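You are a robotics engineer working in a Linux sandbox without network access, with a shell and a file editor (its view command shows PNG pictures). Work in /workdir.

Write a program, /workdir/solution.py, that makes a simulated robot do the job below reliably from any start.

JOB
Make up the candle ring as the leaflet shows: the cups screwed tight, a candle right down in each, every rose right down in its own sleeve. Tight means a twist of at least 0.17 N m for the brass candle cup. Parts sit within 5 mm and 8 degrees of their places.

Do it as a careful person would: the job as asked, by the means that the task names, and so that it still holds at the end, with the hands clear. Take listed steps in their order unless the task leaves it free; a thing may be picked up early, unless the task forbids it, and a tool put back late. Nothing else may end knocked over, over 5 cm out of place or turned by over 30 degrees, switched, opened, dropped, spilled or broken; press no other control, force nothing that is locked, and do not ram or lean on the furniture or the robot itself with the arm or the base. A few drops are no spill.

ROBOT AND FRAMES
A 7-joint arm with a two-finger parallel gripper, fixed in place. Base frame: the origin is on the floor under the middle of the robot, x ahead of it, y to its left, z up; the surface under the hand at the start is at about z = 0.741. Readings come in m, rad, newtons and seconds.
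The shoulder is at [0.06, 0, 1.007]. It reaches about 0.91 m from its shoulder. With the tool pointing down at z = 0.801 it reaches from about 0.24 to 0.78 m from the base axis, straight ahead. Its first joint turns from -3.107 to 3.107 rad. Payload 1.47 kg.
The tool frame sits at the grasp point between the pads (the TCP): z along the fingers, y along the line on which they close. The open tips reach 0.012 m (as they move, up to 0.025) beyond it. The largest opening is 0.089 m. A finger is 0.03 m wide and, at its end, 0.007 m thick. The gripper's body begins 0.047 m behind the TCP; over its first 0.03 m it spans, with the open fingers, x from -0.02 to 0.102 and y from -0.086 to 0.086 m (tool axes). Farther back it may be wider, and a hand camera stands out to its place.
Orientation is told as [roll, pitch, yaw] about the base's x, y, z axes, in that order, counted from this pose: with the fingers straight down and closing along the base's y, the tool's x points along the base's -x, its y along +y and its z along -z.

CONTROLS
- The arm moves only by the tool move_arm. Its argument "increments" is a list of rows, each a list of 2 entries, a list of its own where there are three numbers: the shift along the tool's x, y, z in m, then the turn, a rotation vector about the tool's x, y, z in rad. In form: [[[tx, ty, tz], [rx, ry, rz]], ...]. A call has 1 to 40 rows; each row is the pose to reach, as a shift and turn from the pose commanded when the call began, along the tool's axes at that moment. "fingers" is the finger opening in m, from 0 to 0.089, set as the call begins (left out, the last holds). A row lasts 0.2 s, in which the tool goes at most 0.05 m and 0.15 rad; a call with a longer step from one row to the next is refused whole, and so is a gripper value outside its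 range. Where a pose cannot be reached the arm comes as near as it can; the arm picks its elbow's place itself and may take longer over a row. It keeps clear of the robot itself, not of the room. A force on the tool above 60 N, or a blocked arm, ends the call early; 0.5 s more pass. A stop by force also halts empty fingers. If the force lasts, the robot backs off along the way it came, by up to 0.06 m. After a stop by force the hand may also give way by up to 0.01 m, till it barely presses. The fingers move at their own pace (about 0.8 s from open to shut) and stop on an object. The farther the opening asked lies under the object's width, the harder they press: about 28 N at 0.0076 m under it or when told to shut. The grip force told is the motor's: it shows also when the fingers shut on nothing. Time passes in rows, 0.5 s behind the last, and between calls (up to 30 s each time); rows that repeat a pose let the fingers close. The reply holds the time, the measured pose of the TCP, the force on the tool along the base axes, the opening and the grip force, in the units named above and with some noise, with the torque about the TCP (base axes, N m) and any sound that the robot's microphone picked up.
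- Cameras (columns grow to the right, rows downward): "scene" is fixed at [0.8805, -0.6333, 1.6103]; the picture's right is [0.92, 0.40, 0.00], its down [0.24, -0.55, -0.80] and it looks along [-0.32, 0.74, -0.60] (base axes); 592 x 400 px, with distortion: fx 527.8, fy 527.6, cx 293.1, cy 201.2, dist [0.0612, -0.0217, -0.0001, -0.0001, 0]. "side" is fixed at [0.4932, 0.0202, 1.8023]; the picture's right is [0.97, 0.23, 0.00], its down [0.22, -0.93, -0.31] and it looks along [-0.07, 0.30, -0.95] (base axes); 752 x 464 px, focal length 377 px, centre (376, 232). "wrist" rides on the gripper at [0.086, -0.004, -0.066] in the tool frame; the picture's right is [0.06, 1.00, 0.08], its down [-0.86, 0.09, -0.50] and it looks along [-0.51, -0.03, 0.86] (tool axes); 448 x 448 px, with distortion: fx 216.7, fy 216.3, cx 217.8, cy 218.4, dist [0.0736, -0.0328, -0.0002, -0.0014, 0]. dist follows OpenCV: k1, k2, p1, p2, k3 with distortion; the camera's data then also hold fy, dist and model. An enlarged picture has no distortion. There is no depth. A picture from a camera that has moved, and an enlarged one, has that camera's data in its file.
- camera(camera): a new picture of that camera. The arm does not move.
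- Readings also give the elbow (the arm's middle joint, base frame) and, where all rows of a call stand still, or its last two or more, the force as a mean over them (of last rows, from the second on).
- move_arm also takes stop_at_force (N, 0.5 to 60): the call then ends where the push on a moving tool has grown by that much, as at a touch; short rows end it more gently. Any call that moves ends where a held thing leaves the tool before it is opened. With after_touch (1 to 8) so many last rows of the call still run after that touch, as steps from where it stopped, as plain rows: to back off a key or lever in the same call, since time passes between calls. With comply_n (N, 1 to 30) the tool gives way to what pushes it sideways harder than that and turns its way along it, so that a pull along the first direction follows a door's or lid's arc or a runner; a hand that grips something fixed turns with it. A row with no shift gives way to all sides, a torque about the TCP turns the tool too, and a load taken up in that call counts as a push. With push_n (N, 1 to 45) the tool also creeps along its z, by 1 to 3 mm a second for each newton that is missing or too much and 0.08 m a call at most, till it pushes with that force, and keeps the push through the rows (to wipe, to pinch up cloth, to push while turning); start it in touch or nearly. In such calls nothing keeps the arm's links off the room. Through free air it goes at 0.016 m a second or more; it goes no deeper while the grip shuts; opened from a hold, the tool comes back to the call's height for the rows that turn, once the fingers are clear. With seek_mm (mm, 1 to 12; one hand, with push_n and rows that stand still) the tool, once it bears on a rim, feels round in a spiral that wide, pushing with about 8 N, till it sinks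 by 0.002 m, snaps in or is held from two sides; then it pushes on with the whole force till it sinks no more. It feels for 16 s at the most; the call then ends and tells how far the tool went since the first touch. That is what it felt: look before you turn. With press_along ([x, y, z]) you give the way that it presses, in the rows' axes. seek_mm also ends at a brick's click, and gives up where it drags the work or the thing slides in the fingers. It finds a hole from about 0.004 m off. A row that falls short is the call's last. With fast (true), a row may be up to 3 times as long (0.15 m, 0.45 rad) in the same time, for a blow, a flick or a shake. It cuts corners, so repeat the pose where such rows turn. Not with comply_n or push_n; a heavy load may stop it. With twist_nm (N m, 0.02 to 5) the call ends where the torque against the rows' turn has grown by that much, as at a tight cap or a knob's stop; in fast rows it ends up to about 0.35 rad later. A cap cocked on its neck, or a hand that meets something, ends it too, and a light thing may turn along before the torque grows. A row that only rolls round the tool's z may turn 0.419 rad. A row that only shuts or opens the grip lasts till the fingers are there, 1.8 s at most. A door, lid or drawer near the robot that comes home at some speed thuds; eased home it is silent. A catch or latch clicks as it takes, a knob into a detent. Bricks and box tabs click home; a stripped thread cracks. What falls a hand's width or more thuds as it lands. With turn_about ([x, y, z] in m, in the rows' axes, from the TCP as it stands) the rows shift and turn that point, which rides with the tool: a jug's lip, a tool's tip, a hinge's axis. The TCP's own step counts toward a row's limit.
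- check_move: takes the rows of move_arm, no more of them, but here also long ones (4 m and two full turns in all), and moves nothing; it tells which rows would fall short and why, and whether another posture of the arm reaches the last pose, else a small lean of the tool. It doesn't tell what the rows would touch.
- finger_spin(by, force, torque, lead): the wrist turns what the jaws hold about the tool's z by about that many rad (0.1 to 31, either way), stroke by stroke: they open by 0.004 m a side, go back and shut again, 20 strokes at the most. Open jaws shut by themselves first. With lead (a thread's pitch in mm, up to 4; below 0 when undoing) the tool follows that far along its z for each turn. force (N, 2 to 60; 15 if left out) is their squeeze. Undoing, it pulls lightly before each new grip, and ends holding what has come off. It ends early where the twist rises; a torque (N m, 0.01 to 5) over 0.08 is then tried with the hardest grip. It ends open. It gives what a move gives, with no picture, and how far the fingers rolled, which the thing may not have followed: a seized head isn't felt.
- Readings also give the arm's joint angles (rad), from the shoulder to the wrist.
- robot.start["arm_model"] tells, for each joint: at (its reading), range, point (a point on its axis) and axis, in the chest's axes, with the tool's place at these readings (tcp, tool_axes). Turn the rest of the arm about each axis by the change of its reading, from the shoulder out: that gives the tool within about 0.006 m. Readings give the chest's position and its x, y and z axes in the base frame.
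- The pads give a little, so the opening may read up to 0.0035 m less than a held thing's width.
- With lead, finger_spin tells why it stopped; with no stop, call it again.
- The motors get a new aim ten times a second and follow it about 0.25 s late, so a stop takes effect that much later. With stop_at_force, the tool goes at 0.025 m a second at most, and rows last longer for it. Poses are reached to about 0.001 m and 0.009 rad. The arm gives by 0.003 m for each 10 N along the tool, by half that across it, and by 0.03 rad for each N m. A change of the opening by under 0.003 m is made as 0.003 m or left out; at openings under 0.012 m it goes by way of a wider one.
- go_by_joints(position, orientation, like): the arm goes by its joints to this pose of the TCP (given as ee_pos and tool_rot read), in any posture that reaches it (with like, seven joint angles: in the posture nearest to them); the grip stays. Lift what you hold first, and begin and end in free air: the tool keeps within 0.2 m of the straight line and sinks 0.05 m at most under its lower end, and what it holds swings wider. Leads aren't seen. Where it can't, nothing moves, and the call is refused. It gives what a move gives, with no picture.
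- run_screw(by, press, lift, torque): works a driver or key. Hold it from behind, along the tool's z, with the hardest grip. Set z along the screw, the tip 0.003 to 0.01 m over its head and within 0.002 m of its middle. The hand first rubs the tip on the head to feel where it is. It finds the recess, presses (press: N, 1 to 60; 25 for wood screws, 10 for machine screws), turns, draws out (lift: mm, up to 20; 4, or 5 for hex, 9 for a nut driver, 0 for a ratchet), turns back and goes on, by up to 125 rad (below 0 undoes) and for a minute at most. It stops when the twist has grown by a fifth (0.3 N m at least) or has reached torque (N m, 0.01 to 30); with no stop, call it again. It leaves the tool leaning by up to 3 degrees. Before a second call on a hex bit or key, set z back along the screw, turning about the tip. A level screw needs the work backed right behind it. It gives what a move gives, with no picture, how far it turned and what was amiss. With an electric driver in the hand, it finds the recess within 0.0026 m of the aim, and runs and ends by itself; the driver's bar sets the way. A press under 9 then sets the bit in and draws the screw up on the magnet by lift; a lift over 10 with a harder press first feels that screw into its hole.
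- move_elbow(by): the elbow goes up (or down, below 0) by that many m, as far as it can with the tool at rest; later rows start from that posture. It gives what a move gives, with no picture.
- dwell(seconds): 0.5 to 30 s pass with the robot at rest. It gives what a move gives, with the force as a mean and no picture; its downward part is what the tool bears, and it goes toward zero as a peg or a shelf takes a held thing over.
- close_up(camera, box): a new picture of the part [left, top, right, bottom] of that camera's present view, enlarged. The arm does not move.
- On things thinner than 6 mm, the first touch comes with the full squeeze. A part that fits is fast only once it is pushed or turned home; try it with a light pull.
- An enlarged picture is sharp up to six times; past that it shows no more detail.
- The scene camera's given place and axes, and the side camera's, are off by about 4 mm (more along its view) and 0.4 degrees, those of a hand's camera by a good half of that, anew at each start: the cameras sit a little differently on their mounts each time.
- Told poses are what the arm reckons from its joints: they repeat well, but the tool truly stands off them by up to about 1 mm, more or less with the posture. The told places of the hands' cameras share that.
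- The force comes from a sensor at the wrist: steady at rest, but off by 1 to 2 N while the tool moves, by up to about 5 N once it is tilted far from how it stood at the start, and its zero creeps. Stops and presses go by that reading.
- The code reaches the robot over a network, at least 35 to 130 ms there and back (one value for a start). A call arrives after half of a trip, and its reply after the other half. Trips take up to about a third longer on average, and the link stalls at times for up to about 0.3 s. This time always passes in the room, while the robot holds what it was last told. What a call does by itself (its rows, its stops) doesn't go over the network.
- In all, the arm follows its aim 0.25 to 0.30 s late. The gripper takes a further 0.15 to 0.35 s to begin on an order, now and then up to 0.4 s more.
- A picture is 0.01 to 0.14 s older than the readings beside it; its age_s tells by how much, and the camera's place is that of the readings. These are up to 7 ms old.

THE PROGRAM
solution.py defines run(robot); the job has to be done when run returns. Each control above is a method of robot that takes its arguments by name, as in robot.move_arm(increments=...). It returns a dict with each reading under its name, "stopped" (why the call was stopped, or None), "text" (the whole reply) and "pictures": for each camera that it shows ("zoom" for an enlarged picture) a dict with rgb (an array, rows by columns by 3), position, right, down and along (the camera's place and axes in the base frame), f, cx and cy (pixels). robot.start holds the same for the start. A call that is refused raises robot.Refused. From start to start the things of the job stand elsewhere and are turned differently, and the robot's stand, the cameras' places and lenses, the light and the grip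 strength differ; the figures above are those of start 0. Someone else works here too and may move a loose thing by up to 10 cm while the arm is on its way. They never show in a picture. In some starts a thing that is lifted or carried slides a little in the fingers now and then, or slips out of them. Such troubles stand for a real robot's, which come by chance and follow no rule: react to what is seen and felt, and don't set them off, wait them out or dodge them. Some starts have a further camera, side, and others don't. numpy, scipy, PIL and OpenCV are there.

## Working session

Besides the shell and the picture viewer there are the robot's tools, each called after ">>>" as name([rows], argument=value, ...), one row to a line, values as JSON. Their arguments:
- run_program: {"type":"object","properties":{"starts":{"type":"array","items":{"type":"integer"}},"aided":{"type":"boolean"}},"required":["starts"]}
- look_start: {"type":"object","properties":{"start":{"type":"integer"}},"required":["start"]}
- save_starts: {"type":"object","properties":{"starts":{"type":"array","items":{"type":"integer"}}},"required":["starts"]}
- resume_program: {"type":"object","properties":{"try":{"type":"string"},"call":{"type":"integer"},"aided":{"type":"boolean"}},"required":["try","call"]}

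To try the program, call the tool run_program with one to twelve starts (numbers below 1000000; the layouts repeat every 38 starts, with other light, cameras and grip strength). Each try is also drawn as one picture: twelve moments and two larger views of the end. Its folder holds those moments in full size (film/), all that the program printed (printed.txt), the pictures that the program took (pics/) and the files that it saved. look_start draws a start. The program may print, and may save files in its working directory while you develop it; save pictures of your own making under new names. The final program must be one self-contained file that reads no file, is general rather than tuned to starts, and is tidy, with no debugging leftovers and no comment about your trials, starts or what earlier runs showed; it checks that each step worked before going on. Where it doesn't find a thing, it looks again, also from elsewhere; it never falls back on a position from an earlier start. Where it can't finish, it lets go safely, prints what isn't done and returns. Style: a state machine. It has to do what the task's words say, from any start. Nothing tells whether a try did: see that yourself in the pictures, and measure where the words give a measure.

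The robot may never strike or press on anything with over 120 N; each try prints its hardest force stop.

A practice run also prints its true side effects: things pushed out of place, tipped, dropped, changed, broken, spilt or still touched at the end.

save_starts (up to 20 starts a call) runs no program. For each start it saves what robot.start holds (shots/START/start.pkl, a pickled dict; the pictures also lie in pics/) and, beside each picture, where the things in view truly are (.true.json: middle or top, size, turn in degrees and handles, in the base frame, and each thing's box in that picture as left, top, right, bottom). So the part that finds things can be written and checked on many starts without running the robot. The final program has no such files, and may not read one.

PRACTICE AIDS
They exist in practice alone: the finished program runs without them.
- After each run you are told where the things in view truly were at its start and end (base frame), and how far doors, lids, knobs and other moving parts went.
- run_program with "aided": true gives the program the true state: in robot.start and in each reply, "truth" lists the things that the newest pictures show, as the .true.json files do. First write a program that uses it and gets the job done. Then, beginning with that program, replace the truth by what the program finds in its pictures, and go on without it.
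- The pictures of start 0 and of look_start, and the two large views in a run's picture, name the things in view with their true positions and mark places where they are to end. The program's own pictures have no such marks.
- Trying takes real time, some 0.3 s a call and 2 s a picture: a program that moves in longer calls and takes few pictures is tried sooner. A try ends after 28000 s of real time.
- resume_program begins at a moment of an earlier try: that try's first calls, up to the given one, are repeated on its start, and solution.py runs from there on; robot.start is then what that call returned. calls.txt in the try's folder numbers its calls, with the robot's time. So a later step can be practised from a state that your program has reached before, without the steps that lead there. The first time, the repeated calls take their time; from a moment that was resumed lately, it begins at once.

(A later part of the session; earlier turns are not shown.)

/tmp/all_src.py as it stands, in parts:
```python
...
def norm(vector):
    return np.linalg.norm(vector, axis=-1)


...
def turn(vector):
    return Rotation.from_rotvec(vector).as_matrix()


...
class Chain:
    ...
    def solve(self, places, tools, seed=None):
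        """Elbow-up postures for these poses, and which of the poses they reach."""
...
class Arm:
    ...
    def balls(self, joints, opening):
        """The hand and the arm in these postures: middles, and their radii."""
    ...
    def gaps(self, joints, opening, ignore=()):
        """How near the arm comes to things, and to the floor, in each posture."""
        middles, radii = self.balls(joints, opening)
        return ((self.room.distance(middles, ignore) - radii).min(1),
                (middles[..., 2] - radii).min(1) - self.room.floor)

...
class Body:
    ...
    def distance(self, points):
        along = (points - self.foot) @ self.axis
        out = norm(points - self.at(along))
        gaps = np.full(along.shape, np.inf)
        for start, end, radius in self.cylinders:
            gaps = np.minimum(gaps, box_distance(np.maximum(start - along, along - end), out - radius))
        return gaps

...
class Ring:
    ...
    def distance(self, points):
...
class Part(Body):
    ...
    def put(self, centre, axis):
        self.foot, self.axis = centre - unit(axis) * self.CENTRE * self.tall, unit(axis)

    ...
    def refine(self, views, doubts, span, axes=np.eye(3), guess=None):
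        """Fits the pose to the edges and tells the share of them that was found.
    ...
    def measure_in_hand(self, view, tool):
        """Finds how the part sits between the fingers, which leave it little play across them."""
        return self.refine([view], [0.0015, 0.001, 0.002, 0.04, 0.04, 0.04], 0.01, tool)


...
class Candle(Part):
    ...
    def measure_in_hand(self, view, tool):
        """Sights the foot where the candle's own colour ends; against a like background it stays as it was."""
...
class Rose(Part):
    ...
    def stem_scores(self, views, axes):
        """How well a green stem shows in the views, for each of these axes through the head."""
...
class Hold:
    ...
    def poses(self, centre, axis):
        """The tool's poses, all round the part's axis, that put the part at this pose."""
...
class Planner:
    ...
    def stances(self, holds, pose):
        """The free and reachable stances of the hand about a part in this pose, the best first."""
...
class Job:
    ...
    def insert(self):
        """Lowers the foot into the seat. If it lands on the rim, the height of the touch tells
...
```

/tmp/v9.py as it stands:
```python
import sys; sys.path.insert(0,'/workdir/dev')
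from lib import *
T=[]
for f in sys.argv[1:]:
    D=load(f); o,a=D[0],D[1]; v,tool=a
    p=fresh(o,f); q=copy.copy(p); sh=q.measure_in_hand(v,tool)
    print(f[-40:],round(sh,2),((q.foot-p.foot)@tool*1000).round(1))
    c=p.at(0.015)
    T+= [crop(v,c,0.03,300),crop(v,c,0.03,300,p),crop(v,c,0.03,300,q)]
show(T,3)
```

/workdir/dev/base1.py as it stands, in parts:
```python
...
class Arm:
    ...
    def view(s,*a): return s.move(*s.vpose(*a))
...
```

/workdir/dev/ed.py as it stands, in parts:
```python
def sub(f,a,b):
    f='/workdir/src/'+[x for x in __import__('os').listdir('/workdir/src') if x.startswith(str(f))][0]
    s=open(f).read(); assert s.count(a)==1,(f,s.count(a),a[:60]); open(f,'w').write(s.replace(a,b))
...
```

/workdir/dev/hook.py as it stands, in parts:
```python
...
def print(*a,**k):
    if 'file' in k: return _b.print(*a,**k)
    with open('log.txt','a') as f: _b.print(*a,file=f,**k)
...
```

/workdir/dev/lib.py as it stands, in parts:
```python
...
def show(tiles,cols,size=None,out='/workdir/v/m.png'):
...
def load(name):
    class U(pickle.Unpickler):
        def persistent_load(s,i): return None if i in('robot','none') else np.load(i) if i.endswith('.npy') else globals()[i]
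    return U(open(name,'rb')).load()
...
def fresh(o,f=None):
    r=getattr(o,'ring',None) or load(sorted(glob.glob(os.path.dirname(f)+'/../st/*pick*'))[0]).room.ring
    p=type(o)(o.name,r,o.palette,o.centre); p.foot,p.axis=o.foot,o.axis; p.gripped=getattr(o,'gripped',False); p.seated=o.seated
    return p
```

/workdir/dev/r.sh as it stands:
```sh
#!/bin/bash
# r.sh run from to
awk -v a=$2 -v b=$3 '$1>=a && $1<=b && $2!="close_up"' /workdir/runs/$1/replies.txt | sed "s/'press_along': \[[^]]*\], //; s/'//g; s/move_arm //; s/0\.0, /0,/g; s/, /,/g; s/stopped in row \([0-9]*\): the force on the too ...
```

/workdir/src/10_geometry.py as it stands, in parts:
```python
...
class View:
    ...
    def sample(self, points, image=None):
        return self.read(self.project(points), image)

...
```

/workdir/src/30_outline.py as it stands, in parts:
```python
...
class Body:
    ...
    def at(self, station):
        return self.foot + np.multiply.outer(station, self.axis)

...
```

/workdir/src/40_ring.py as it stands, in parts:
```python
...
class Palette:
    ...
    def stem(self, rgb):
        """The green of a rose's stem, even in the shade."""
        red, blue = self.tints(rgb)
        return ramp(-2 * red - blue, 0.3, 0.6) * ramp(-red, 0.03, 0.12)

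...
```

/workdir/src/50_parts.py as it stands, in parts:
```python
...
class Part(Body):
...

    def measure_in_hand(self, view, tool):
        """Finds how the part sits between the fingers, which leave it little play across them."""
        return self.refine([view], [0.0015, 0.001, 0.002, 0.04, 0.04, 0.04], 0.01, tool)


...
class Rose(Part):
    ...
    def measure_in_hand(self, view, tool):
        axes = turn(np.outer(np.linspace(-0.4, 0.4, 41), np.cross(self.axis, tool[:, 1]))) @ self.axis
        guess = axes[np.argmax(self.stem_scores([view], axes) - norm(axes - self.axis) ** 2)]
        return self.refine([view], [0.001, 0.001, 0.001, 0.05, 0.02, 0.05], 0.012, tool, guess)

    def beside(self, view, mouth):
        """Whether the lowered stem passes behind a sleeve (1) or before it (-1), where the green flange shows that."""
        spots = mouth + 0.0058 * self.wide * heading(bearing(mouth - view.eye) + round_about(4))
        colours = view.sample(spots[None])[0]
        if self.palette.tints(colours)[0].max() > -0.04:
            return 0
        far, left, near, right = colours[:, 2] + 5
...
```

View /workdir/v/m.png

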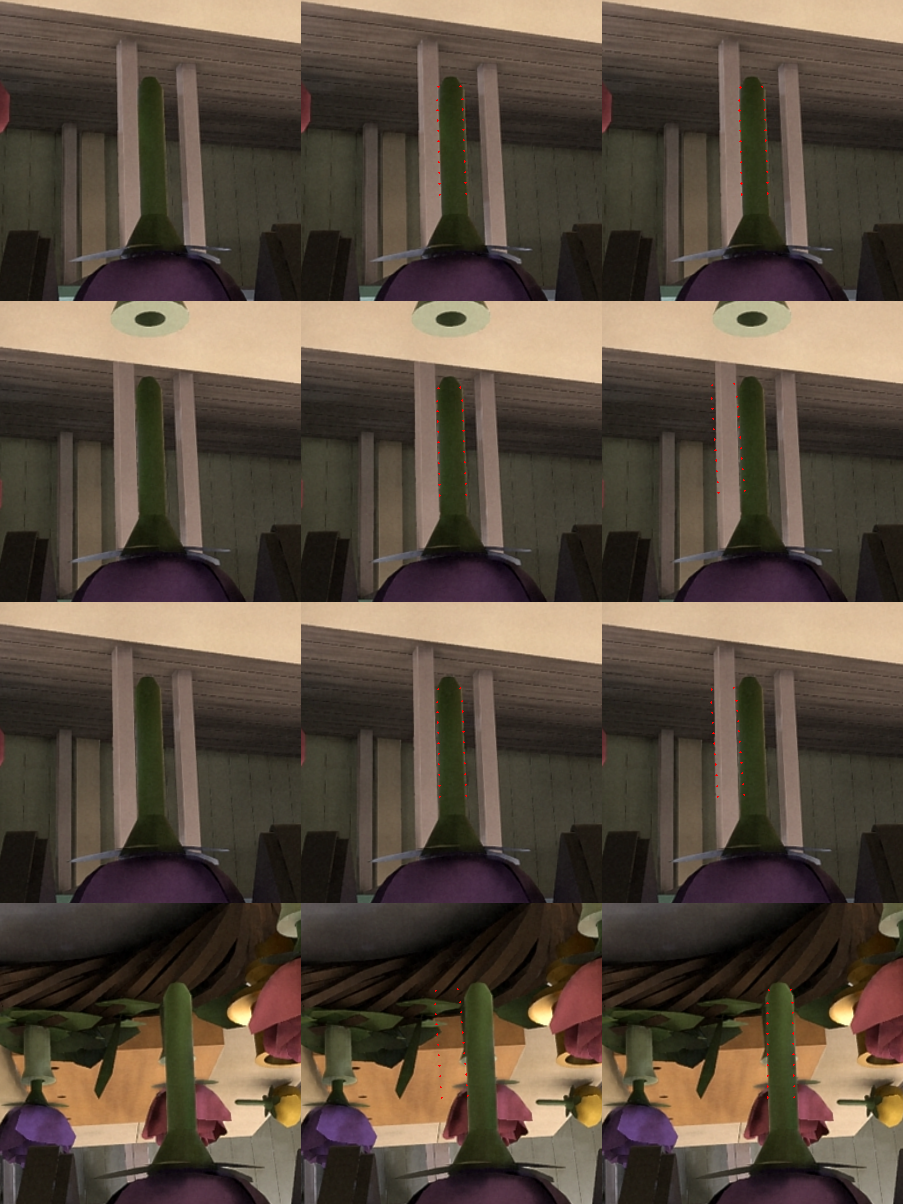

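```bash
cd /workdir && cat > /tmp/v10.py <<'E'
import sys; sys.path.insert(0,'/workdir/dev')
from lib import *
R=[]
for f in sorted(glob.glob('runs/*/w/*measure_in_hand_*rose.pkl')):
    try: D=load(f)
    except Exception as e: continue
    o,a=D[0],D[1]; v,tool=a
    p=fresh(o,f); q=copy.copy(p); sh=q.measure_in_hand(v,tool)
    g=q.palette.stem(v.sample(q.at([np.linspace(0.005,0.025,9)]))).mean()
    R.append((round(float(g),2),f[5:22],round(sh,2),((q.foot-p.foot)@tool*1000).round(1)))
R.sort(key=lambda r:r[0]); print(len(R))
for r in R[:14]: print(r)
E
python /tmp/v10.py; grep -n "def stem" -A8 src/40_ring.py src/10_geometry.py src/30_outline.py
```

```text
253
(0.0, '027_start11/w/064', 1.0, array([ 0.2,  0.5, -0.2]))
(0.0, '027_start11/w/065', 0.64, array([-0.7, -1.8, -0.1]))
(0.0, '031_start41/w/066', 0.77, array([ 0.8, -5.6,  0.2]))
(0.0, '031_start41/w/066', 0.64, array([ 0.1, -5.7,  0.1]))
(0.9, '031_start48/w/065', 1.0, array([ 0.1, -0.2,  0.1]))
(0.93, '031_start48/w/066', 1.0, array([0.1, 0. , 0.3]))
(0.97, '031_start41/w/073', 1.0, array([-0. , -0.2,  0.6]))
(0.98, '031_start48/w/048', 1.0, array([-0.2, -0.2, -0.2]))
(0.99, '027_start13/w/075', 1.0, array([-0. ,  0.1,  0.4]))
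(0.99, '031_start41/w/072', 1.0, array([-0.4,  0.8,  0.8]))
(1.0, '026_start2/w/0409', 1.0, array([0.1, 0.1, 0.4]))
(1.0, '026_start2/w/0416', 1.0, array([0.5, 0.1, 0.1]))
(1.0, '026_start2/w/0434', 1.0, array([1.1, 0.9, 0.9]))
(1.0, '026_start2/w/0441', 1.0, array([ 0.5, -0.3,  0.6]))
src/40_ring.py:26:    def stem(self, rgb):
src/40_ring.py-27-        """The green of a rose's stem, even in the shade."""
src/40_ring.py-28-        red, blue = self.tints(rgb)
src/40_ring.py-29-        return ramp(-2 * red - blue, 0.3, 0.6) * ramp(-red, 0.03, 0.12)
src/40_ring.py-30-
src/40_ring.py-31-    def pale(self, rgb):
src/40_ring.py-32-        """The pale green of the sleeves."""
src/40_ring.py-33-        return ramp(-self.tints(rgb)[0], 0.06, 0.14) * ramp(rgb[..., 1] / self.light, 0.45, 0.75)
src/40_ring.py-34-
```

```bash
cd /workdir && sed -n '/\[319 pick/,/\[4[3-9][0-9] pick/p' runs/031_start50/log.txt | cut -c1-200 | head -60; grep twists runs/031_start50/log.txt runs/031_start40/log.txt; cat src/80_planner.py
```

```text
[319 pick 559s] the cup at 300 degrees from the bow slant -10 cost 2.13
   ring [340 300 340 300] [0.4 0.9 0.3] 0.03 res 0.4
   dip sunk 6.4 -> 6.4 of 6.6 off [-0.3  0.1]
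   ring [340 300] [ 0.9  0.3 -0.1] -0.04 res 0.9
reach_cup: the hand finds no way there
[346 recover 585s] the cup at 300 degrees from the bow
[346 survey 585s] the cup at 300 degrees from the bow
   ring motion (array([0., 0., 0.]), 0.0)
reach_cup: the hand finds no way there
[389 recover 631s] the cup at 300 degrees from the bow
[389 survey 631s] the cup at 300 degrees from the bow
   ring motion (array([0., 0., 0.]), 0.0)
   ring [ 20 260 300] [-1.3 -1.  -0.1] 0.32 res 1.4
   turned 15.6 + of 5.2
   twists 12 13 11 15 13 15 17 13 17 17 16 19 18 18 20 17 21 20 19 19 18 20 28 49 45 idle 0.0
   ring [260 340 300] [-0.7  1.  -0.1] -0.08 res 0.5
[492 pick 802s] the pink rose at 140 degrees from the bow slant 30 cost 0.65
runs/031_start50/log.txt:   twists 14 13 16 14 17 18 18 19 17 19 20 20 21 18 21 21 20 21 18 26 82 81 idle 0.0
runs/031_start50/log.txt:   twists -1 13 13 14 13 2 16 14 17 16 16 18 17 18 17 17 19 17 18 18 57 49 idle 0.0
runs/031_start50/log.txt:   twists 12 13 11 15 13 15 17 13 17 17 16 19 18 18 20 17 21 20 19 19 18 20 28 49 45 idle 0.0
runs/031_start40/log.txt:   twists 13 13 13 15 15 16 15 16 18 15 17 15 18 17 16 17 16 18 58 57 idle -0.01
runs/031_start40/log.txt:   twists 12 11 15 14 16 2 16 18 18 16 18 18 18 20 18 18 18 18 18 18 28 70 68 idle -0.005
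runs/031_start40/log.txt:   twists 11 13 13 13 14 12 15 14 4 17 15 17 17 15 17 15 16 18 56 52 idle -0.0075


# ---------------------------------------------------------------- choosing grips

class Hold:
    """A way for a part to sit between the fingers: its centre and axis in the tool frame."""

    ROLLS = round_about(24)

    def __init__(self, part, station, width, bite, slant, cost):
        self.part, self.width, self.slant, self.cost = part, width, slant, cost
        self.axis = -np.array([np.sin(slant), 0.0, np.cos(slant)])
        aside = -np.clip(np.sin(2 * slant), -0.8, 0.8) * (part.BITES[0] - bite)
        pinch = np.array([aside, 0.0, finger_reach(width) - bite * min(part.tall, 1.0)])
        self.centre = pinch + self.axis * (part.CENTRE - station) * part.tall

    def held(self, place, tool):
        """The part as it stands when the tool has this pose."""
        return self.part.posed(place + tool @ self.centre, tool @ self.axis)

    def note(self, part, place, tool):
        self.centre, self.axis = (part.centre - place) @ tool, part.axis @ tool

    def hull(self):
        part, spokes = self.part.posed(self.centre, self.axis), heading(round_about(8))[:, :2] @ across(self.axis)
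        return np.vstack([part.at(station) + radius * spokes for start, end, radius in part.cylinders
                          for station in np.linspace(start, end, 3)])

    def fits(self, lens):
        """Whether the shut hand touches the part with its pads alone."""
        balls = hand_balls(self.width + 0.002, lens)
        return np.all(self.part.posed(self.centre, self.axis).distance(balls[:, :3]) > balls[:, 3] + 0.0003)

    def poses(self, centre, axis):
        """The tool's poses, all round the part's axis, that put the part at this pose."""
        def frame(along, side):
            return np.stack(np.broadcast_arrays(along, side, np.cross(along, side)), -1)

        own = frame(self.axis, unit([0.0, 1.0, 0.0] - self.axis * self.axis[1]))
        tools = frame(axis, heading(self.ROLLS)[:, :2] @ across(axis)) @ own.T
        return centre - tools @ self.centre, tools


Stance = namedtuple("Stance", "cost hold place tool posture opening")


class Planner:
    """Chooses how the hand takes a part and how it puts it down."""

    def __init__(self, arm):
        self.arm, self.room = arm, arm.room
        self.shunned = []

    def holds(self, part, anyhow=False):
        """The holds that serve to seat a part, or all that serve to move it."""
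        slants, price = (range(-180, 180, 10), 0.0) if anyhow else (part.SLANTS, part.SLANT_COST)
        grips, bites = (part.GRIPS, (*part.BITES, 0.001)) if anyhow else (part.GRIPS[:1], part.BITES)
        holds = [Hold(part, station, width * part.wide, bite, slant * DEG,
                      cost + 0.3 * shallow + price * abs(slant - slants[0]))
                 for station, width, cost in grips for shallow, bite in enumerate(bites) for slant in slants]
        return [hold for hold in holds if hold.fits(self.arm.lens[0])]

    def stances(self, holds, pose):
        """The free and reachable stances of the hand about a part in this pose, the best first."""
        arm, found = self.arm, []
        if not holds:
            return found
        places, tools = map(np.concatenate, zip(*(hold.poses(pose.centre, pose.axis) for hold in holds)))
        owners = np.repeat(holds, len(Hold.ROLLS))
        above = tools[:, 2, 2] < -0.4
        places, tools, owners = places[above], tools[above], owners[above]
        if not above.any():
            return found
        postures, reached = arm.chain.solve(places, tools)
        reached &= arm.chain.solve(places + HOVER * UP, tools, postures)[1]
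        dislike = 0.4 * arm.effort(postures) + ramp(postures[:, 3], 0.9, 0.5) + ramp(np.abs(postures[:, 6]), 2.7, 3.1)
        dislike += 2.0 * ramp(between(tools[:, :, 2], -UP), 30 * DEG, 66 * DEG) ** 2
        sight = np.linspace(pose.foot, places + tools @ arm.lens[0], 8)[1:] + 0.6 * HOVER * UP
        dislike += 1.2 * ramp(self.room.distance(sight, [holds[0].part]).min(0), 0.016, -0.005)
        for failed in self.shunned:
            alike = ramp(between(tools[:, :, 0], failed.tool[:, 0]), 1.0, 0.0)
            dislike += 2.0 * alike * (norm(places - failed.place) < 0.04)
        for hold in holds:
            own = np.flatnonzero(reached & (owners == hold))
            if len(own) == 0:
                continue
            low = arm.gaps(postures[own], hold.width, [hold.part])[1]
            least = 0.0 if hold is arm.load else 0.002
            for play, extra in ((0.02, 0.0), (0.009, 0.4), (0.005, 1.2)):
                gaps, floors = arm.gaps(postures[own], hold.width + play, [hold.part])
                costs = hold.cost + extra + 2.5 * ramp(gaps, 0.014, 0.0) ** 2 + dislike[own]
                free = (gaps > least / 2) & (np.minimum(floors, low) > least)
                found += [Stance(cost, hold, places[k], tools[k], postures[k], hold.width + play)
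                          for k, cost in zip(own[free], costs[free])]
        return sorted(found, key=lambda stance: stance.cost)

    def for_both(self, holds, part, goal):
        """The stances for taking a part whose holds also serve to put it at the goal's pose."""
        takes = self.stances(holds, part)
        puts = self.stances(list({take.hold: None for take in takes}), goal)
        later = {put.hold: put.cost - put.hold.cost for put in reversed(puts)}
        takes = [take._replace(cost=take.cost + later[take.hold]) for take in takes if take.hold in later]
        return sorted(takes, key=lambda take: take.cost)

    def parkings(self, part):
        """Poses on the bare table from which a part is easy to take, the best first."""
        room, shoulder = self.room, self.arm.chain.shoulder
        spots = np.reshape([at_height(spot, room.floor + 0.02) for spot in room.spots], (-1, 3))
        space = room.distance(spots, [part])
        costs = ramp(space, 0.12, 0.03) + 3 * np.abs(norm((spots - shoulder)[:, :2]) - 0.48) + norm(spots - part.centre)
        chosen = []
        for index in np.argsort(costs):
            if space[index] > 0.035 and len(chosen) < 3 and all(norm(spots[index] - spot) > 0.08 for spot in chosen):
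                chosen.append(spots[index])
        for tilt, spot in itertools.product(np.array(part.TILTS) * DEG, chosen):
            poses = [part.laid(spot, np.cos(tilt) * UP + np.sin(tilt) * way) for way in heading(round_about(8 if tilt else 1))]
            yield from sorted(poses, key=lambda pose: min([s.cost for s in self.stances(self.holds(part), pose)], default=np.inf))

    def shoves(self, part):
        """Stances beside a hemmed-in part from which the fingers can push it into the open, the best first."""
        found, middle = [], np.mean(self.room.tabletop, 0)
        for way, rise in itertools.product(heading(round_about(12)), (0.0, 0.5)):
            behind = part.centre - np.outer(np.arange(0.0, 0.15, 0.002), way)
            start = behind[np.argmax(part.distance(behind) > 0.026)] + rise * part.GRIPS[0][1] / 2 * UP
            ahead = part.centre + np.outer([0.02, 0.04, 0.055], way)
            cost = 3 * ramp(self.room.distance(ahead, [part]), 0.05, 0.0).sum() + 20 * norm(ahead[-1] - middle) + rise
            found += [stance._replace(cost=stance.cost + cost)
                      for stance in self.stances([Hold(part, part.CENTRE, 0.0, 0.0, 0.0, 0.0)], part.posed(start, UP))]
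        return sorted(found, key=lambda stance: stance.cost)

    def detour(self, part):
        """Stances for taking an awkwardly lying part and a handier pose for it, or None."""
        holds = list({take.hold: None for take in self.stances(self.holds(part, True), part)})
        for pose in self.parkings(part) if holds else ():
            stances = self.for_both(holds, part, pose)
            if stances:
                return stances, pose
        return None
```

```bash
cd /workdir && cat src/20_arm.py
```

```text
# ---------------------------------------------------------------- the arm

def finger_reach(opening):
    """How far the finger tips stand out beyond the TCP; the fingers swing on links."""
    return np.sqrt(0.055 ** 2 - (opening / 2 - 0.009) ** 2) - 0.030


def hand_balls(opening, lens):
    """The hand as rows of x, y, z and radius in the tool frame."""
    tip, half = finger_reach(opening), opening / 2
    back = tip - np.arange(6) * 0.008
    balls = []
    for side in (-1, 1):
        faces = side * (half + np.array([0.0, 0.008]))
        balls += itertools.product(np.linspace(-0.016, 0.016, 5), faces, back, [0.0])
        balls += itertools.product((-0.008, 0.008), [side * (half + 0.0145)], back[1:], [0.0])
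        balls += [(0.0, side * (half + 0.011 + 0.03 * k), tip - 0.047 - 0.027 * k, 0.012)
                  for k in np.linspace(0, 1, 4)]
    for z, radius in ((-0.068, 0.029), (-0.095, 0.033), (-0.125, 0.038)):
        balls += [(0.003, y, z, radius) for y in (-0.03, -0.01, 0.01, 0.03)]
    balls += [(-0.043, 0.0, -0.1, 0.028), (0.06, 0.0, -0.105, 0.016)]
    balls += [(*(lens + [0.005, 0.0, -0.016]), 0.023)]
    balls += [(0.0, 0.0, z, 0.048) for z in (-0.16, -0.195, -0.23, -0.265)]
    return np.array(balls)


def hand_blocks(opening):
    """The corners of convex blocks that cover what the hand camera sees of the hand."""
    tip, half = finger_reach(opening) + 0.003, opening / 2
    blocks = [list(itertools.product((-0.02, 0.031), (-0.06, 0.06), (-0.044, -0.07)))]
    for side in (-1, 1):
        inner, outer = side * (half - 0.002), side * (half + 0.017)
        blocks.append(list(itertools.product((-0.018, 0.018), (inner, outer), (tip, tip - 0.055))))
        corners = ((inner, tip - 0.04), (outer, tip - 0.04), (side * (half + 0.058), tip - 0.068),
                   (side * (half + 0.05), -0.08), (side * 0.012, -0.08))
        blocks.append([(x, y, z) for x in (-0.017, 0.017) for y, z in corners])
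    return [np.array(block) for block in blocks]


class Chain:
    """The arm's kinematics, for many postures at once."""

    def __init__(self, start):
        model, chest = start["arm_model"], np.array(start["chest position"])
        self.zero = np.array(model["at"])
        self.low, self.high = np.array(model["range"]).T + [[0.1], [-0.1]]
        self.low[3] = 0.55
        self.points = np.array(model["point"]) + chest
        self.axes = unit(model["axis"])
        self.tcp = np.array(model["tcp"]) + chest
        self.tool = Rotation.from_matrix(np.array(model["tool_axes"]).T).as_matrix()
        self.shoulder = self.points[0]
        self.roll_sense = np.sign(self.axes[6] @ self.tool[:, 2])

    def forward(self, joints):
        """The TCP, the tool's axes, and a point and direction of each joint's axis."""
        joints = np.atleast_2d(joints)
        frame, shift = np.tile(np.eye(3), (len(joints), 1, 1)), np.zeros((len(joints), 3))
        points, axes = [], []
        for angle, zero, point, axis in zip(joints.T, self.zero, self.points, self.axes):
            points.append(frame @ point + shift)
            axes.append(frame @ axis)
            frame = frame @ turn(np.outer(angle - zero, axis))
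            shift = points[-1] - frame @ point
        return frame @ self.tcp + shift, frame @ self.tool, np.stack(points, 1), np.stack(axes, 1)

    def solve(self, places, tools, seed=None):
        """Elbow-up postures for these poses, and which of the poses they reach."""
        places, tools = np.atleast_2d(places), np.reshape(tools, (-1, 3, 3))
        joints = np.tile([0.0, 0.0, 0.0, 1.8, 0.0, 1.3, 0.0], (len(places), 1))
        if seed is None:
            joints[:, 0] = bearing(places - self.shoulder)
            joints[:, 6] = wrap(joints[:, 0] - bearing(tools[:, :, 1]) - np.pi / 2)
        else:
            joints[:] = seed
        for count in range(30):
            place, tool, points, axes = self.forward(joints)
            miss = np.hstack([places - place, 0.3 * turn_vector(tools @ tool.swapaxes(1, 2))])
            effect = np.concatenate([np.cross(axes, place[:, None] - points), 0.3 * axes], 2)
            jacobian = effect.swapaxes(1, 2)
            ease = -joints * [0, 0, 0.5, 0, 0.15, 0, 0] * (count < 22)
            rest = miss[..., None] - jacobian @ ease[..., None]
            step = ease + (effect @ np.linalg.solve(jacobian @ effect + 1e-4 * np.eye(6), rest))[..., 0]
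            step /= np.maximum(1.0, np.abs(step).max(1, keepdims=True) / 0.4)
            joints = np.clip(joints + step, self.low - 0.2, self.high + 0.2)
        inside = np.all((joints > self.low) & (joints < self.high), 1)
        return joints, inside & (norm(miss) < 0.001)


class Arm:
    """Moves, grips and takes pictures; keeps the latest readings."""

    def __init__(self, robot, room):
        self.robot, self.room = robot, room
        self.chain, self.camera = Chain(robot.start), robot.start["pictures"]["wrist"]
        self.load, self.last_held = None, np.array(robot.start["ee_pos"])
        self.fix = np.zeros(6)
        self.mounts = []
        self.note(robot.start)
        self.picture()

    def note(self, reply):
        self.place = np.array(reply["ee_pos"])
        self.tool = Rotation.from_euler("xyz", reply["tool_rot"]).as_matrix() @ TOOL_DOWN
        self.joints = np.array(reply["joint angles"])
        self.opening = reply["grip_width"]
        self.force = np.array(reply.get("mean force", reply["ft_force"]))
        self.torque = np.array(reply["torque"])

    def call(self, control, **arguments):
        """Runs a control and tells why it stopped early, if it did."""
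        try:
            reply = getattr(self.robot, control)(**arguments)
        except self.robot.Refused as refusal:
            raise Refusal(f"{control} was refused: {refusal}") from refusal
        self.note(reply)
        if self.load is not None:
            self.last_held = self.place
            if self.opening < 0.5 * self.load.width:
                part, self.load = self.load.part, None
                raise Trouble(f"the {part.name} slipped out of the fingers")
        return reply["stopped"]

    # -- pictures

    @property
    def lens(self):
        """The hand camera's place and axes in the tool frame."""
        places, axes = zip(*self.mounts)
        axes = Rotation.from_matrix(np.mean(axes, 0)).as_matrix()
        return np.mean(places, 0) + axes @ self.fix[:3], axes @ turn(self.fix[3:])

    def picture(self, target=None, radius=None):
        """A picture of the hand camera: all it sees, or enlarged to a ball about a target."""
        lens, size = self.camera, len(self.camera["rgb"])
        middle, half = np.full(2, size / 2), size / 2
        if target is not None:
            place, axes = self.lens
            local = ((target - self.place) @ self.tool - place) @ axes
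            flat = local[:2] / max(local[2], 0.02)
            bulge = lens["dist"][0] * (flat @ flat) if "dist" in lens else 0.0
            half = np.clip(lens["f"] * radius * norm(local) / max(local[2], 0.02) ** 2, size / 12, half)
            middle = np.array([lens["cx"], lens["cy"]]) + lens["f"] * flat * (1 + bulge)
            middle = np.clip(middle, half, size - half)
        box = np.round(np.concatenate([middle - half, middle + half])).astype(int).tolist()
        view = View(self.robot.close_up(camera="wrist", box=box)["pictures"]["zoom"], self.fix)
        self.mounts.append(((view.told_eye - self.place) @ self.tool, self.tool.T @ view.told_axes))
        self.tool = view.axes @ self.lens[1].T
        for block in hand_blocks(self.opening):
            view.mask(self.place + block @ self.tool.T)
        return view

    # -- straight moves

    def line(self, place, tool=None, step=0.03, **options):
        """Goes straight to a pose, by this step for each row."""
        shift = (place - self.place) @ self.tool
        twist = np.zeros(3) if tool is None else turn_vector(self.tool.T @ tool)
        count = int(np.clip(np.ceil(max(norm(shift) / step, norm(twist) / 0.12)), 1, 40))
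        rows = [[(shift * k).tolist(), (twist * k).tolist()] for k in np.arange(1, count + 1) / count]
        return self.call("move_arm", increments=rows, **options)

    def feel(self, place, tool=None, force=4.0, step=0.005):
        """Goes slowly to a pose and tells whether a touch ended the move."""
        return bool(self.line(place, tool, step, stop_at_force=force))

    def settle(self, place):
        """Takes up the last millimetre sideways, over which the joints stick and jump."""
        for _ in range(4):
            if norm((place - self.place)[:2]) > 0.0005:
                self.line(self.place + (place - self.place) * [0.7, 0.7, 0.0])

    def withdraw(self):
        """Rises until the hand and what it holds are clear of everything."""
        for _ in range(4):
            if self.leeway(self.joints)[0] < 0.025:
                self.feel(self.place + 0.03 * UP, force=8, step=0.01)

    def stay(self, rows=1, **options):
        return self.call("move_arm", increments=[[[0, 0, 0], [0, 0, 0]]] * rows, **options)

    def fingers(self, opening):
        opening = float(np.clip(opening, 0.0, WIDE_OPEN))
        if abs(opening - self.opening) > 0.002:
            self.stay(fingers=opening)

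    def press(self, force, rows=6, **options):
        """Presses straight down."""
        return self.stay(rows, push_n=force, press_along=(-UP @ self.tool).tolist(), **options)

    def roll(self, angle, step=0.14, **options):
        """Turns clockwise about the fingers' axis, and stands still for a moment."""
        count = int(np.clip(np.ceil(abs(angle) / step), 1, 38))
        angles = np.sign(angle) * np.minimum(np.r_[1:count + 1, count, count] * step, abs(angle))
        return self.call("move_arm", increments=[[[0, 0, 0], [0, 0, a]] for a in angles.tolist()], **options)

    def twist(self, count):
        """The mean of so many readings of the torque about the upright."""
        return np.mean([(self.stay(2), self.torque[2])[1] for _ in range(count)])

    def free_roll(self, sense, opening, ignore):
        """How far the hand can roll one way or the other before something is in its way."""
        sense *= self.chain.roll_sense
        postures = self.joints + np.outer(sense * np.arange(53) * 0.1, np.eye(7)[6])
        gaps = self.gaps(postures, opening, ignore)[0]
        free = (gaps > min(0.006, gaps[0] - 0.001)) & (sense * postures[:, 6] < 2.8)
        return 0.1 * np.sum(np.cumprod(free[1:]))

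    # -- planned moves

    def balls(self, joints, opening):
        """The hand and the arm in these postures: middles, and their radii."""
        place, tool, points, _ = self.chain.forward(joints)
        hand = hand_balls(opening, self.lens[0])
        share = np.linspace(0, 1, 6)[:, None]
        forearm = points[:, 3:4] * share + points[:, 5:6] * (1 - share)
        middles = np.concatenate([place[:, None] + hand[:, :3] @ tool.swapaxes(1, 2), forearm], 1)
        return middles, np.concatenate([hand[:, 3], np.full(6, 0.055)])

    def gaps(self, joints, opening, ignore=()):
        """How near the arm comes to things, and to the floor, in each posture."""
        middles, radii = self.balls(joints, opening)
        return ((self.room.distance(middles, ignore) - radii).min(1),
                (middles[..., 2] - radii).min(1) - self.room.floor)

    def leeway(self, joints):
        """The least gap between the room and the arm, with what it holds, in each posture."""
        gaps = list(self.gaps(joints, self.opening))
        if self.load is not None:
            place, tool = self.chain.forward(joints)[:2]
            points = place[:, None] + self.load.hull() @ tool.swapaxes(1, 2)
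            gaps += [self.room.distance(points).min(1), points[..., 2].min(1) - self.room.floor]
        return np.min(gaps, 0)

    def raised(self, joints, level):
        """A like posture with the TCP at least at this level, drawn in or out if need be."""
        place, tool = (value[0] for value in self.chain.forward(joints)[:2])
        if place[2] > level - 0.01:
            return joints
        outward = heading(bearing(place - self.chain.shoulder))
        places = at_height(place, level) + np.outer([0, -0.02, -0.05, 0.05, -0.1, 0.1, -0.2], outward)
        postures, reached = self.chain.solve(places, np.tile(tool, (len(places), 1, 1)), joints)
        reached &= self.leeway(postures) > 0.005
        return postures[np.argmax(reached)] if reached.any() else joints

    def route(self, goal):
        """The lowest way by the joints to a posture that keeps off everything known."""
        ends = np.array([self.joints, goal])
        places, end_gaps = self.chain.forward(ends)[0], self.leeway(ends)
        best, best_lack = None, np.inf
        for rise in (0.0, 0.03, 0.06, 0.1, 0.14, 0.19, 0.25, 0.32):
            level = places[:, 2].min() + rise
            stops = [self.joints, self.raised(self.joints, level), self.raised(goal, level), goal]
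            path = np.vstack([np.linspace(a, b, 2 + int(np.abs((b - a) * LEVERS).sum() / 0.015))
                              for a, b in zip(stops, stops[1:])])
            away = np.abs((path[:, None] - ends) * LEVERS).sum(2)
            wanted = np.minimum(0.022, (end_gaps - 0.003 + 0.06 * away).min(1))
            lack = (wanted - self.leeway(path)).max()
            if lack < best_lack - 0.001:
                best, best_lack = stops, lack
            if lack <= 0:
                break
        if best_lack > 0.012 or end_gaps[1] < 0:
            return None
        return [stop for a, b in zip(best, best[1:]) if b is not a for stop in self.legs(a, b)]

    def legs(self, start, end):
        """Stops that cut a swing of the joints into legs straight enough for the robot to keep to."""
        places = self.chain.forward(np.linspace(start, end, 11))[0]
        bulge = norm(places - np.linspace(places[0], places[-1], 11)).max()
        return [*np.linspace(start, end, 2 + int(np.sqrt(bulge / 0.04)))[1:-1], end]

    def travel(self, place, tool):
        """Goes through free air to a pose, and tells whether there was a way."""
        (goal,), (reached,) = self.chain.solve(place, tool)
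        stops = self.route(goal) if reached else None
        for stop in stops or ():
            spot, axes = (place, tool) if stop is goal else (v[0] for v in self.chain.forward(stop)[:2])
            angles = Rotation.from_matrix(axes @ TOOL_DOWN).as_euler("xyz")
            try:
                stopped = self.call("go_by_joints", position=spot.tolist(),
                                    orientation=angles.tolist(), like=stop.tolist())
            except Refusal:
                return False
            if stopped or norm(self.place - spot) > 0.01:
                raise Trouble("the arm was held up on its way")
        return stops is not None

    def effort(self, postures):
        return np.abs((postures - self.joints) * LEVERS).sum(-1)

    def go_to_best(self, places, tools, costs=0.0, gap=0.025):
        """Goes to the handiest of several poses and tells which one that is, or None."""
        postures, reached = self.chain.solve(places, tools)
        costs = costs + self.effort(postures)
        usable = np.flatnonzero(reached & (self.leeway(postures) > gap))
        for index in sorted(usable, key=lambda k: costs[k])[:4]:
            if self.travel(places[index], tools[index]):
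                return index
        return None

    def aim(self, eyes, tools, costs=0.0):
        """Brings the hand camera to the handiest of several places."""
        return self.go_to_best(np.array(eyes) - np.array(tools) @ self.lens[0], tools, costs)
```

```bash
cd /workdir && ls runs/027_start11/w | grep -E '^06[4-5].*in_hand'; python /tmp/v9.py runs/027_start11/w/06[45]*_measure_in_hand*; bash dev/r.sh 031_start50 338 348 | cut -c1-330
```

```text
0642_measure_in_hand_purplerose.pkl
0644_measure_in_hand_purplerose.pkl
0646_measure_in_hand_purplerose.pkl
0653_measure_in_hand_purplerose.pkl
11/w/0642_measure_in_hand_purplerose.pkl 1.0 [ 0.7 -2.4 -0.3]
11/w/0644_measure_in_hand_purplerose.pkl 1.0 [ 0.   0.  -0.2]
11/w/0646_measure_in_hand_purplerose.pkl 1.0 [ 0.2  0.5 -0.2]
11/w/0653_measure_in_hand_purplerose.pkl 0.64 [-0.7 -1.8 -0.1]
338 {stop_at_force: 6,rows: (6,[[-0.0057,-0.0004,0.0289],[0.0012,0.0042,0.0002]])} 546.1 [0.3906,-0.0621,0.8277] [0.0,0.174,0.52] [0.1,0.7,-0.9] [-0.11,0.03,0.02] 0.0303 28.2
340 {stop_at_force: 6,rows: (2,[[-0.0009,0.0001,0.0092],[0.0037,0.0032,0.0007]])} 547.2 [0.3899,-0.0623,0.819] [-0.002,0.183,0.52] [0.3,0.6,-0.5] [-0.08,0.04,0.01] 0.0303 28.1
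341 {stop_at_force: 3,rows: (6,[[-0.0016,0,0.0086],[0,0,0.0]])} 548.9 [0.39,-0.0621,0.8105] [-0.002,0.183,0.52] [0.0,0.8,-0.3] [-0.11,0.0,0.02] 0.0303 27.8
342 {stop_at_force: 3,rows: (9,[[-0.0023,0,0.0124],[0,0,0.0]])} 550.4 [0.3899,-0.0621,0.8061] [-0.002,0.183,0.52] [0.4,0.7,0.0] [-0.1,0.03,0.02] 0.0303 28.2 TOUCH
343 {push_n: 4,rows: (6,[[0,0,0],[0,0,0]])} 552.1 [0.3899,-0.0621,0.8061] [-0.002,0.183,0.52] [-1.1,0.9,3.3] [-0.11,0.05,0.02] 0.0303 28.0
344 {fingers: 0.0502,rows: (1,[[0,0,0],[0,0,0]])} 553.5 [0.3897,-0.0621,0.8053] [-0.002,0.183,0.52] [0.2,0.8,0.0] [-0.11,0.03,0.01] 0.0496 0.1
345 {rows: (6,[[0.0109,-0.0001,-0.059],[0,0,0.0]])} 555.2 [0.39,-0.0618,0.865] [-0.002,0.182,0.52] [0.1,0.8,-0.1] [-0.12,0.01,0.01] 0.0496 0.1
347 {fingers: 0.089,rows: (1,[[0,0,0],[0,0,0]])} 557.0 [0.39,-0.0618,0.8651] [-0.002,0.183,0.52] [0.1,0.7,-0.1] [-0.1,0.02,0.01] 0.0888 0.0
348 go_by_joints {} 560.7 [0.3145,0.1742,1.0558] [0.003,0.085,-2.534] [0.3,0.7,0.3] [-0.1,0.05,-0.01] 0.0888 0.1
```

View /workdir/v/m.png

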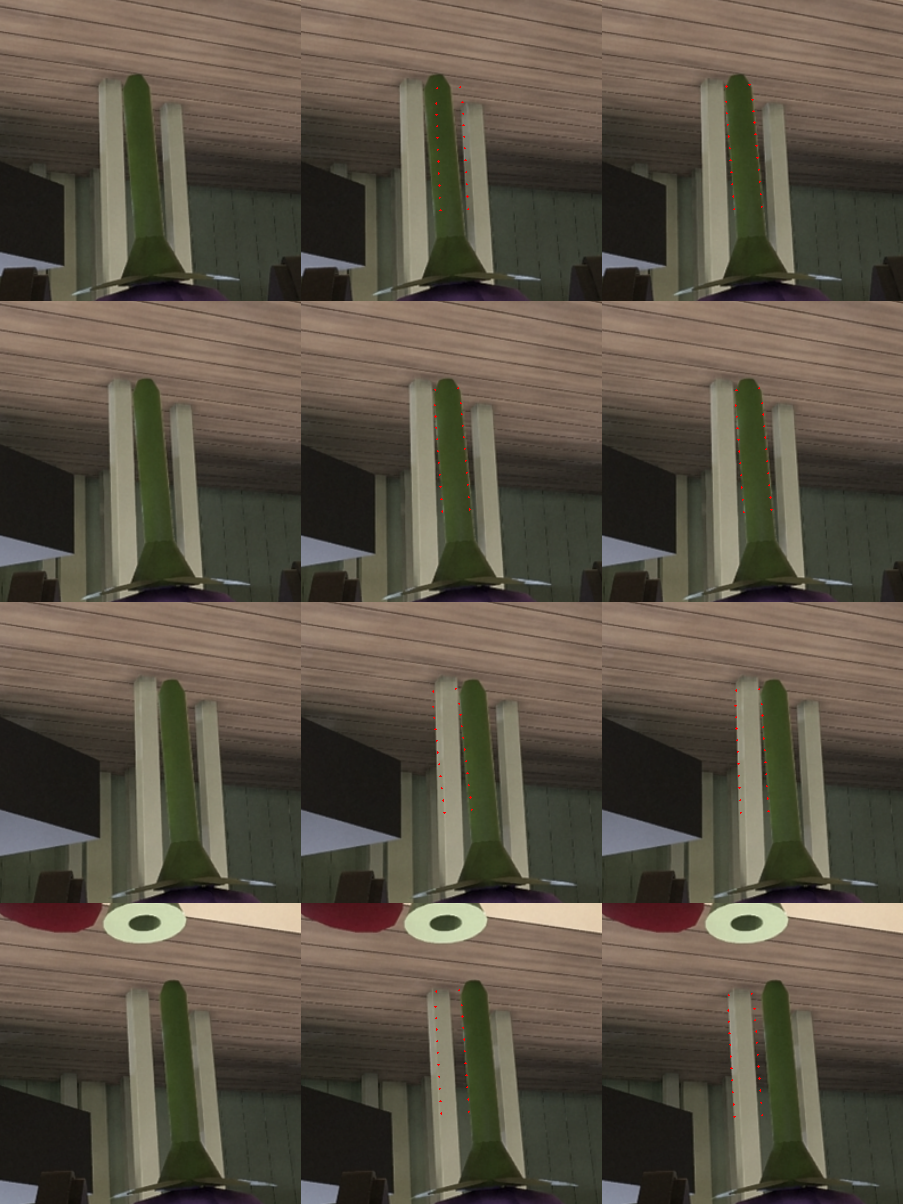

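```bash
cd /workdir && cat dev/ed.py && python - <<'E'
import sys; sys.path.insert(0,'dev')
from ed import *
sub('50','''        guess = axes[np.argmax(self.stem_scores([view], axes) - norm(axes - self.axis) ** 2)]
        return self.refine([view], [0.001, 0.001, 0.001, 0.05, 0.02, 0.05], 0.012, tool, guess)
''','''        guess = axes[np.argmax(self.stem_scores([view], axes) - norm(axes - self.axis) ** 2)]
        for span in (0.012, 0.002):
            rose = copy.copy(self)
            share = rose.refine([view], [0.001, 0.001, 0.001, 0.05, 0.02, 0.05], span, tool, guess)
            if self.palette.stem(view.sample(rose.at([np.linspace(0.005, 0.025, 9)]))).mean() > 0.4:
                self.put(rose.centre, rose.axis)
                return share
        return 0.0
''')
sub('50','''    def measure_in_hand(self, view, tool):
        axes = turn(np.outer''','''    def measure_in_hand(self, view, tool):
        """Fits the stem's outline; one that is not green within belongs to the background."""
        axes = turn(np.outer''')
E
python /tmp/v9.py runs/027_start11/w/06[45]*_measure_in_hand* runs/031_start41/w/06{60,67,69,87}_measure_in_hand*; ls runs/031_start50/st | sed -n 1,200p | tr '\n' ' '; cat src/60_room.py
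```

```text
def sub(f,a,b):
    f='/workdir/src/'+[x for x in __import__('os').listdir('/workdir/src') if x.startswith(str(f))][0]
    s=open(f).read(); assert s.count(a)==1,(f,s.count(a),a[:60]); open(f,'w').write(s.replace(a,b))
def cut(f,a,z,b):
    """replace from a up to (not including) z"""
    f='/workdir/src/'+[x for x in __import__('os').listdir('/workdir/src') if x.startswith(str(f))][0]
    s=open(f).read(); assert s.count(a)==1,(f,s.count(a),a[:60]); i=s.index(a); k=s.index(z,i+1) if z else len(s); open(f,'w').write(s[:i]+b+s[k:])
11/w/0642_measure_in_hand_purplerose.pkl 1.0 [ 0.7 -2.4 -0.3]
11/w/0644_measure_in_hand_purplerose.pkl 1.0 [ 0.   0.  -0.2]
11/w/0646_measure_in_hand_purplerose.pkl 0.77 [-0.1  6.1 -0.1]
11/w/0653_measure_in_hand_purplerose.pkl 0.5 [-0.1  5.8 -0.2]
41/w/0660_measure_in_hand_purplerose.pkl 1.0 [-0.5  0.2  0.7]
41/w/0667_measure_in_hand_purplerose.pkl 1.0 [ 0.8 -0.3  0.1]
41/w/0669_measure_in_hand_purplerose.pkl 1.0 [ 1.2 -0.5 -0.2]
41/w/0687_measure_in_hand_purplerose.pkl 0.73 [ 0.1  6.7 -0.4]
0030_survey.pkl 0161_pick.pkl 0190_reach_cup.pkl 0241_pick.pkl 0268_reach_cup.pkl 0319_pick.pkl 0346_reach_cup.pkl 0346_recover.pkl 0346_survey.pkl 0389_reach_cup.pkl 0389_recover.pkl 0389_survey.pkl 0433_reach_cup.pkl 0492_pick.pkl 0520_pick.pkl 0549_pick.pkl 0577_pick.pkl 0607_pick.pkl 0641_pick.pkl 0677_pick.pkl 0708_pick.pkl 0736_pick.pkl 0764_review.pkl 

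# ---------------------------------------------------------------- the room

def fine_detail(view):
    """A view's local contrast at half size, with a fourth channel that is 1 where it is valid."""
    logs = np.log(cv2.pyrDown(np.float32(view.rgb)) + 15)
    valid = cv2.erode(view.unmasked[::2, ::2] * (logs.max(2) > 2.8), disc(2))
    return np.dstack([np.tanh(6 * (logs - cv2.GaussianBlur(logs, (0, 0), 2.0))), np.float32(valid)])


def edge_points(view, others, table):
    """The edges of a view that stand above the table, found by sweeping a level plane through the others."""
    own, details = fine_detail(view), [fine_detail(other) for other in others]
    size = len(own)
    corners = view.middle + np.array([[-50, -50], [50, -50], [50, 50], [-50, 50]])
    nearness = np.arange(0.7, 10.0, 0.06)
    costs = np.empty((len(nearness), size, size), np.float32)
    for index, near in enumerate(nearness):
        plane = view.on_level(corners, view.eye[2] - 1 / near)
        total, count = 0.15, 0.5
        for other, detail in zip(others, details):
            warp = cv2.getPerspectiveTransform(np.float32(other.project(plane) / 2), np.float32(corners / 2))
            warped = cv2.warpPerspective(detail, warp, (size, size))
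            unlike = cv2.blur(cv2.transform(cv2.absdiff(warped, own), np.array([[1, 1, 1, 0]]) / 3), (5, 5))
            total, count = total + np.minimum(unlike, 0.45) * warped[..., 3], count + warped[..., 3]
        costs[index] = total / count
    grey = cv2.pyrDown(view.rgb)
    rows, columns = np.nonzero((cv2.Canny(grey, 25, 50) > 0) * own[..., 3])
    costs = costs[:, rows, columns]
    best = costs.argmin(0)
    rival = np.where(np.abs(np.arange(len(nearness))[:, None] - best) > 4, costs, 1.0).min(0)
    heights = view.eye[2] - 1 / nearness - table
    flat = costs[np.argsort(np.abs(heights))[:3]].min(0)
    sure = (costs.min(0) < np.minimum(0.8 * rival, 0.6 * flat)) & (heights[best] > 0.025)
    rays = view.ray(2 * np.column_stack([columns, rows])[sure])
    return view.eye - rays / rays[:, 2:] / nearness[best[sure], None]


def point_cloud(views, table):
    """The edge points on which several views agree."""
    clouds = [edge_points(view, sorted(views, key=lambda other: norm(other.eye - view.eye))[1:5], table)
              for view in views]
    points = np.vstack(clouds)
    votes = sum(np.isfinite(cKDTree(cloud).query(points, distance_upper_bound=0.008)[0]) for cloud in clouds)
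    return crowded(points[votes >= 2])


def crowded(points):
    return points[cKDTree(points).query_ball_point(points, 0.02, return_length=True) >= 8]


def seen_through(view, palette, points):
    """Which of the points lie where a view shows nothing but the bare table."""
    blank = np.uint8(palette.bare(view.rgb)) * (cv2.Canny(view.rgb, 25, 50) == 0) * view.unmasked
    return ndimage.map_coordinates(cv2.erode(blank, disc(12)), view.project(points).T[::-1], order=0) > 0


class Block:
    """An upright box, turned by an angle."""

    def __init__(self, centre, half, angle=0.0):
        self.centre, self.half, self.axes = np.array(centre), np.array(half), turn(UP * angle)

    def distance(self, points):
        return box_distance(*np.moveaxis(np.abs((points - self.centre) @ self.axes) - self.half, -1, 0))


class Room:
    """What the arm has to keep off. Until the table has been surveyed, the floor is set high."""

    CELL = 0.01

    def __init__(self, floor):
        self.floor = floor
        self.fixtures = [Block([0.0, 0.045, 0.37], [0.17, 0.175, 0.37]),
                         Body([-0.11, 0.175, 0.0], UP, [0.0, 1.6, 0.025])]
        self.ring, self.blocks, self.parts = None, [], []
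        self.corner, self.field = None, None
        self.tabletop, self.spots = [], []

    def forget(self, *parts):
        self.parts = [part for part in self.parts if part not in parts]

    def move_ring(self, shift, angle=0.0):
        """Moves the ring with its parts. A change of height holds for all that stands on the table."""
        ring, rise = self.ring, shift * UP
        for part in self.parts:
            carried = ring.centre + shift + turn(UP * angle) @ (part.centre - ring.centre)
            part.put(carried if part.seated else part.centre + rise, part.axis)
        ring.centre, ring.bow = ring.centre + shift, ring.bow + angle
        self.floor = ring.table

    def set_clutter(self, points):
        """Takes these points for the tops of things that stand on the table."""
        self.corner = np.array([-0.5, -1.0, self.floor])
        cells = np.int32(np.round((points - self.corner) / self.CELL))
        tops = np.zeros((170, 220), np.float32)
        cells = cells[np.all((cells[:, :2] >= 0) & (cells[:, :2] < tops.shape), 1)]
        np.maximum.at(tops, tuple(cells[:, :2].T), cells[:, 2] + 1)
        filled = np.arange(65) < cv2.morphologyEx(tops, cv2.MORPH_CLOSE, disc(4))[..., None]
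        self.field = np.float32(ndimage.distance_transform_edt(~filled) - 1.0) * self.CELL

    def distance(self, points, ignore=()):
        """How far the points are from the nearest thing, the floor and the ignored aside."""
        gaps = np.min([fixture.distance(points) for fixture in self.fixtures], 0)
        if self.field is not None:
            cells = np.moveaxis((points - self.corner) / self.CELL, -1, 0)
            gaps = np.minimum(gaps, ndimage.map_coordinates(self.field, cells, order=1, mode="nearest"))
        for things, reach in ((self.parts, 0.15), (self.blocks + [self.ring], 0.25)):
            for thing in things:
                if thing is not None and thing not in ignore:
                    near = norm(points - thing.centre) < reach
                    gaps[near] = np.minimum(gaps[near], thing.distance(points[near]))
        return gaps
```

```bash
cd /workdir && cat > /tmp/v11.py <<'E'
import sys; sys.path.insert(0,'/workdir/dev')
from lib import *
for n in ('0346','0389','0433'):
    J=load(f'runs/031_start50/st/{n}_reach_cup.pkl')
    cup=J.step.part; P=J.planner; arm=J.arm; room=J.room
    holds=[h for h in P.holds(cup) if h.slant==0]
    S=P.stances(holds,cup); print(n,len(holds),len(S),[round(s.cost,2) for s in S[:5]],cup.centre)
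    pl,to=holds[0].poses(cup.centre,cup.axis)
    po,re=arm.chain.solve(pl,to)
    print(re.astype(int)); g,f=arm.gaps(po,0.035,[cup]); print((g*1000).round(0))
    m,r=arm.balls(po,0.035)
    d=room.distance(m,[cup])-r
    for k in range(0,24,4): print(k,d[k].argmin(),m.shape[1],m[k,d[k].argmin()],r[d[k].argmin()])
    top=(room.field<0).sum(2)
    im=np.uint8(np.clip(top*6,0,255)); im=np.dstack([im]*3)
    c=np.int32((cup.centre-room.corner)/0.01); im[c[0],c[1]]=(255,0,0)
    globals().setdefault('T',[]).append(cv2.resize(im[40:150,30:180],None,fx=4,fy=4,interpolation=0))
show(T,2)
E
python /tmp/v11.py
```

```text
0346 3 0 [] [ 0.3876 -0.0627  0.7769]
[1 1 1 1 1 1 1 1 1 1 1 1 1 1 1 1 1 0 1 1 1 1 1 1]
[ -4.  -4.  -4.  -4.  -4.  -4.  -4.  -4.  -4.  -4.  -4.  -4.  -4.  -4.  -4.  -4.  -4. -15.  -4.  -4.  -4.  -4.  -4.  -4.]
0 167 173 [ 0.3129 -0.0484  1.0496] 0.055
4 167 173 [ 0.3129 -0.0484  1.0496] 0.055
8 167 173 [ 0.3128 -0.0484  1.0496] 0.055
12 167 173 [ 0.3129 -0.0485  1.0496] 0.055
16 167 173 [ 0.3129 -0.0485  1.0496] 0.055
20 167 173 [ 0.313  -0.0484  1.0496] 0.055
0389 3 0 [] [ 0.3876 -0.0627  0.7769]
[1 1 1 1 1 1 1 1 1 1 1 1 1 1 1 1 1 0 1 1 1 1 1 1]
[ -5.  -5.  -5.  -5.  -5.  -5.  -5.  -5.  -5.  -5.  -5.  -5.  -5.  -5.  -5.  -5.  -5. -15.  -5.  -5.  -5.  -5.  -5.  -5.]
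0 167 173 [ 0.3129 -0.0484  1.0496] 0.055
4 167 173 [ 0.3129 -0.0484  1.0496] 0.055
8 167 173 [ 0.3128 -0.0484  1.0496] 0.055
12 167 173 [ 0.3129 -0.0485  1.0496] 0.055
16 167 173 [ 0.3129 -0.0485  1.0496] 0.055
20 167 173 [ 0.313  -0.0484  1.0496] 0.055
0433 3 207 [1.73, 1.74, 1.74, 1.74, 1.75] [ 0.3876 -0.0627  0.7769]
[1 1 1 1 1 1 1 1 1 1 1 1 1 1 1 1 1 0 1 1 1 1 1 1]
[ 1.  1.  1.  1.  1.  1.  1.  1.  1.  1.  1.  1.  1.  1.  1.  1.  1. -5.  1.  1.  1.  1.  1.  1.]
0 167 173 [ 0.3129 -0.0484  1.0496] 0.055
4 167 173 [ 0.3129 -0.0484  1.0496] 0.055
8 167 173 [ 0.3128 -0.0484  1.0496] 0.055
12 167 173 [ 0.3129 -0.0485  1.0496] 0.055
16 167 173 [ 0.3129 -0.0485  1.0496] 0.055
20 167 173 [ 0.313  -0.0484  1.0496] 0.055
```

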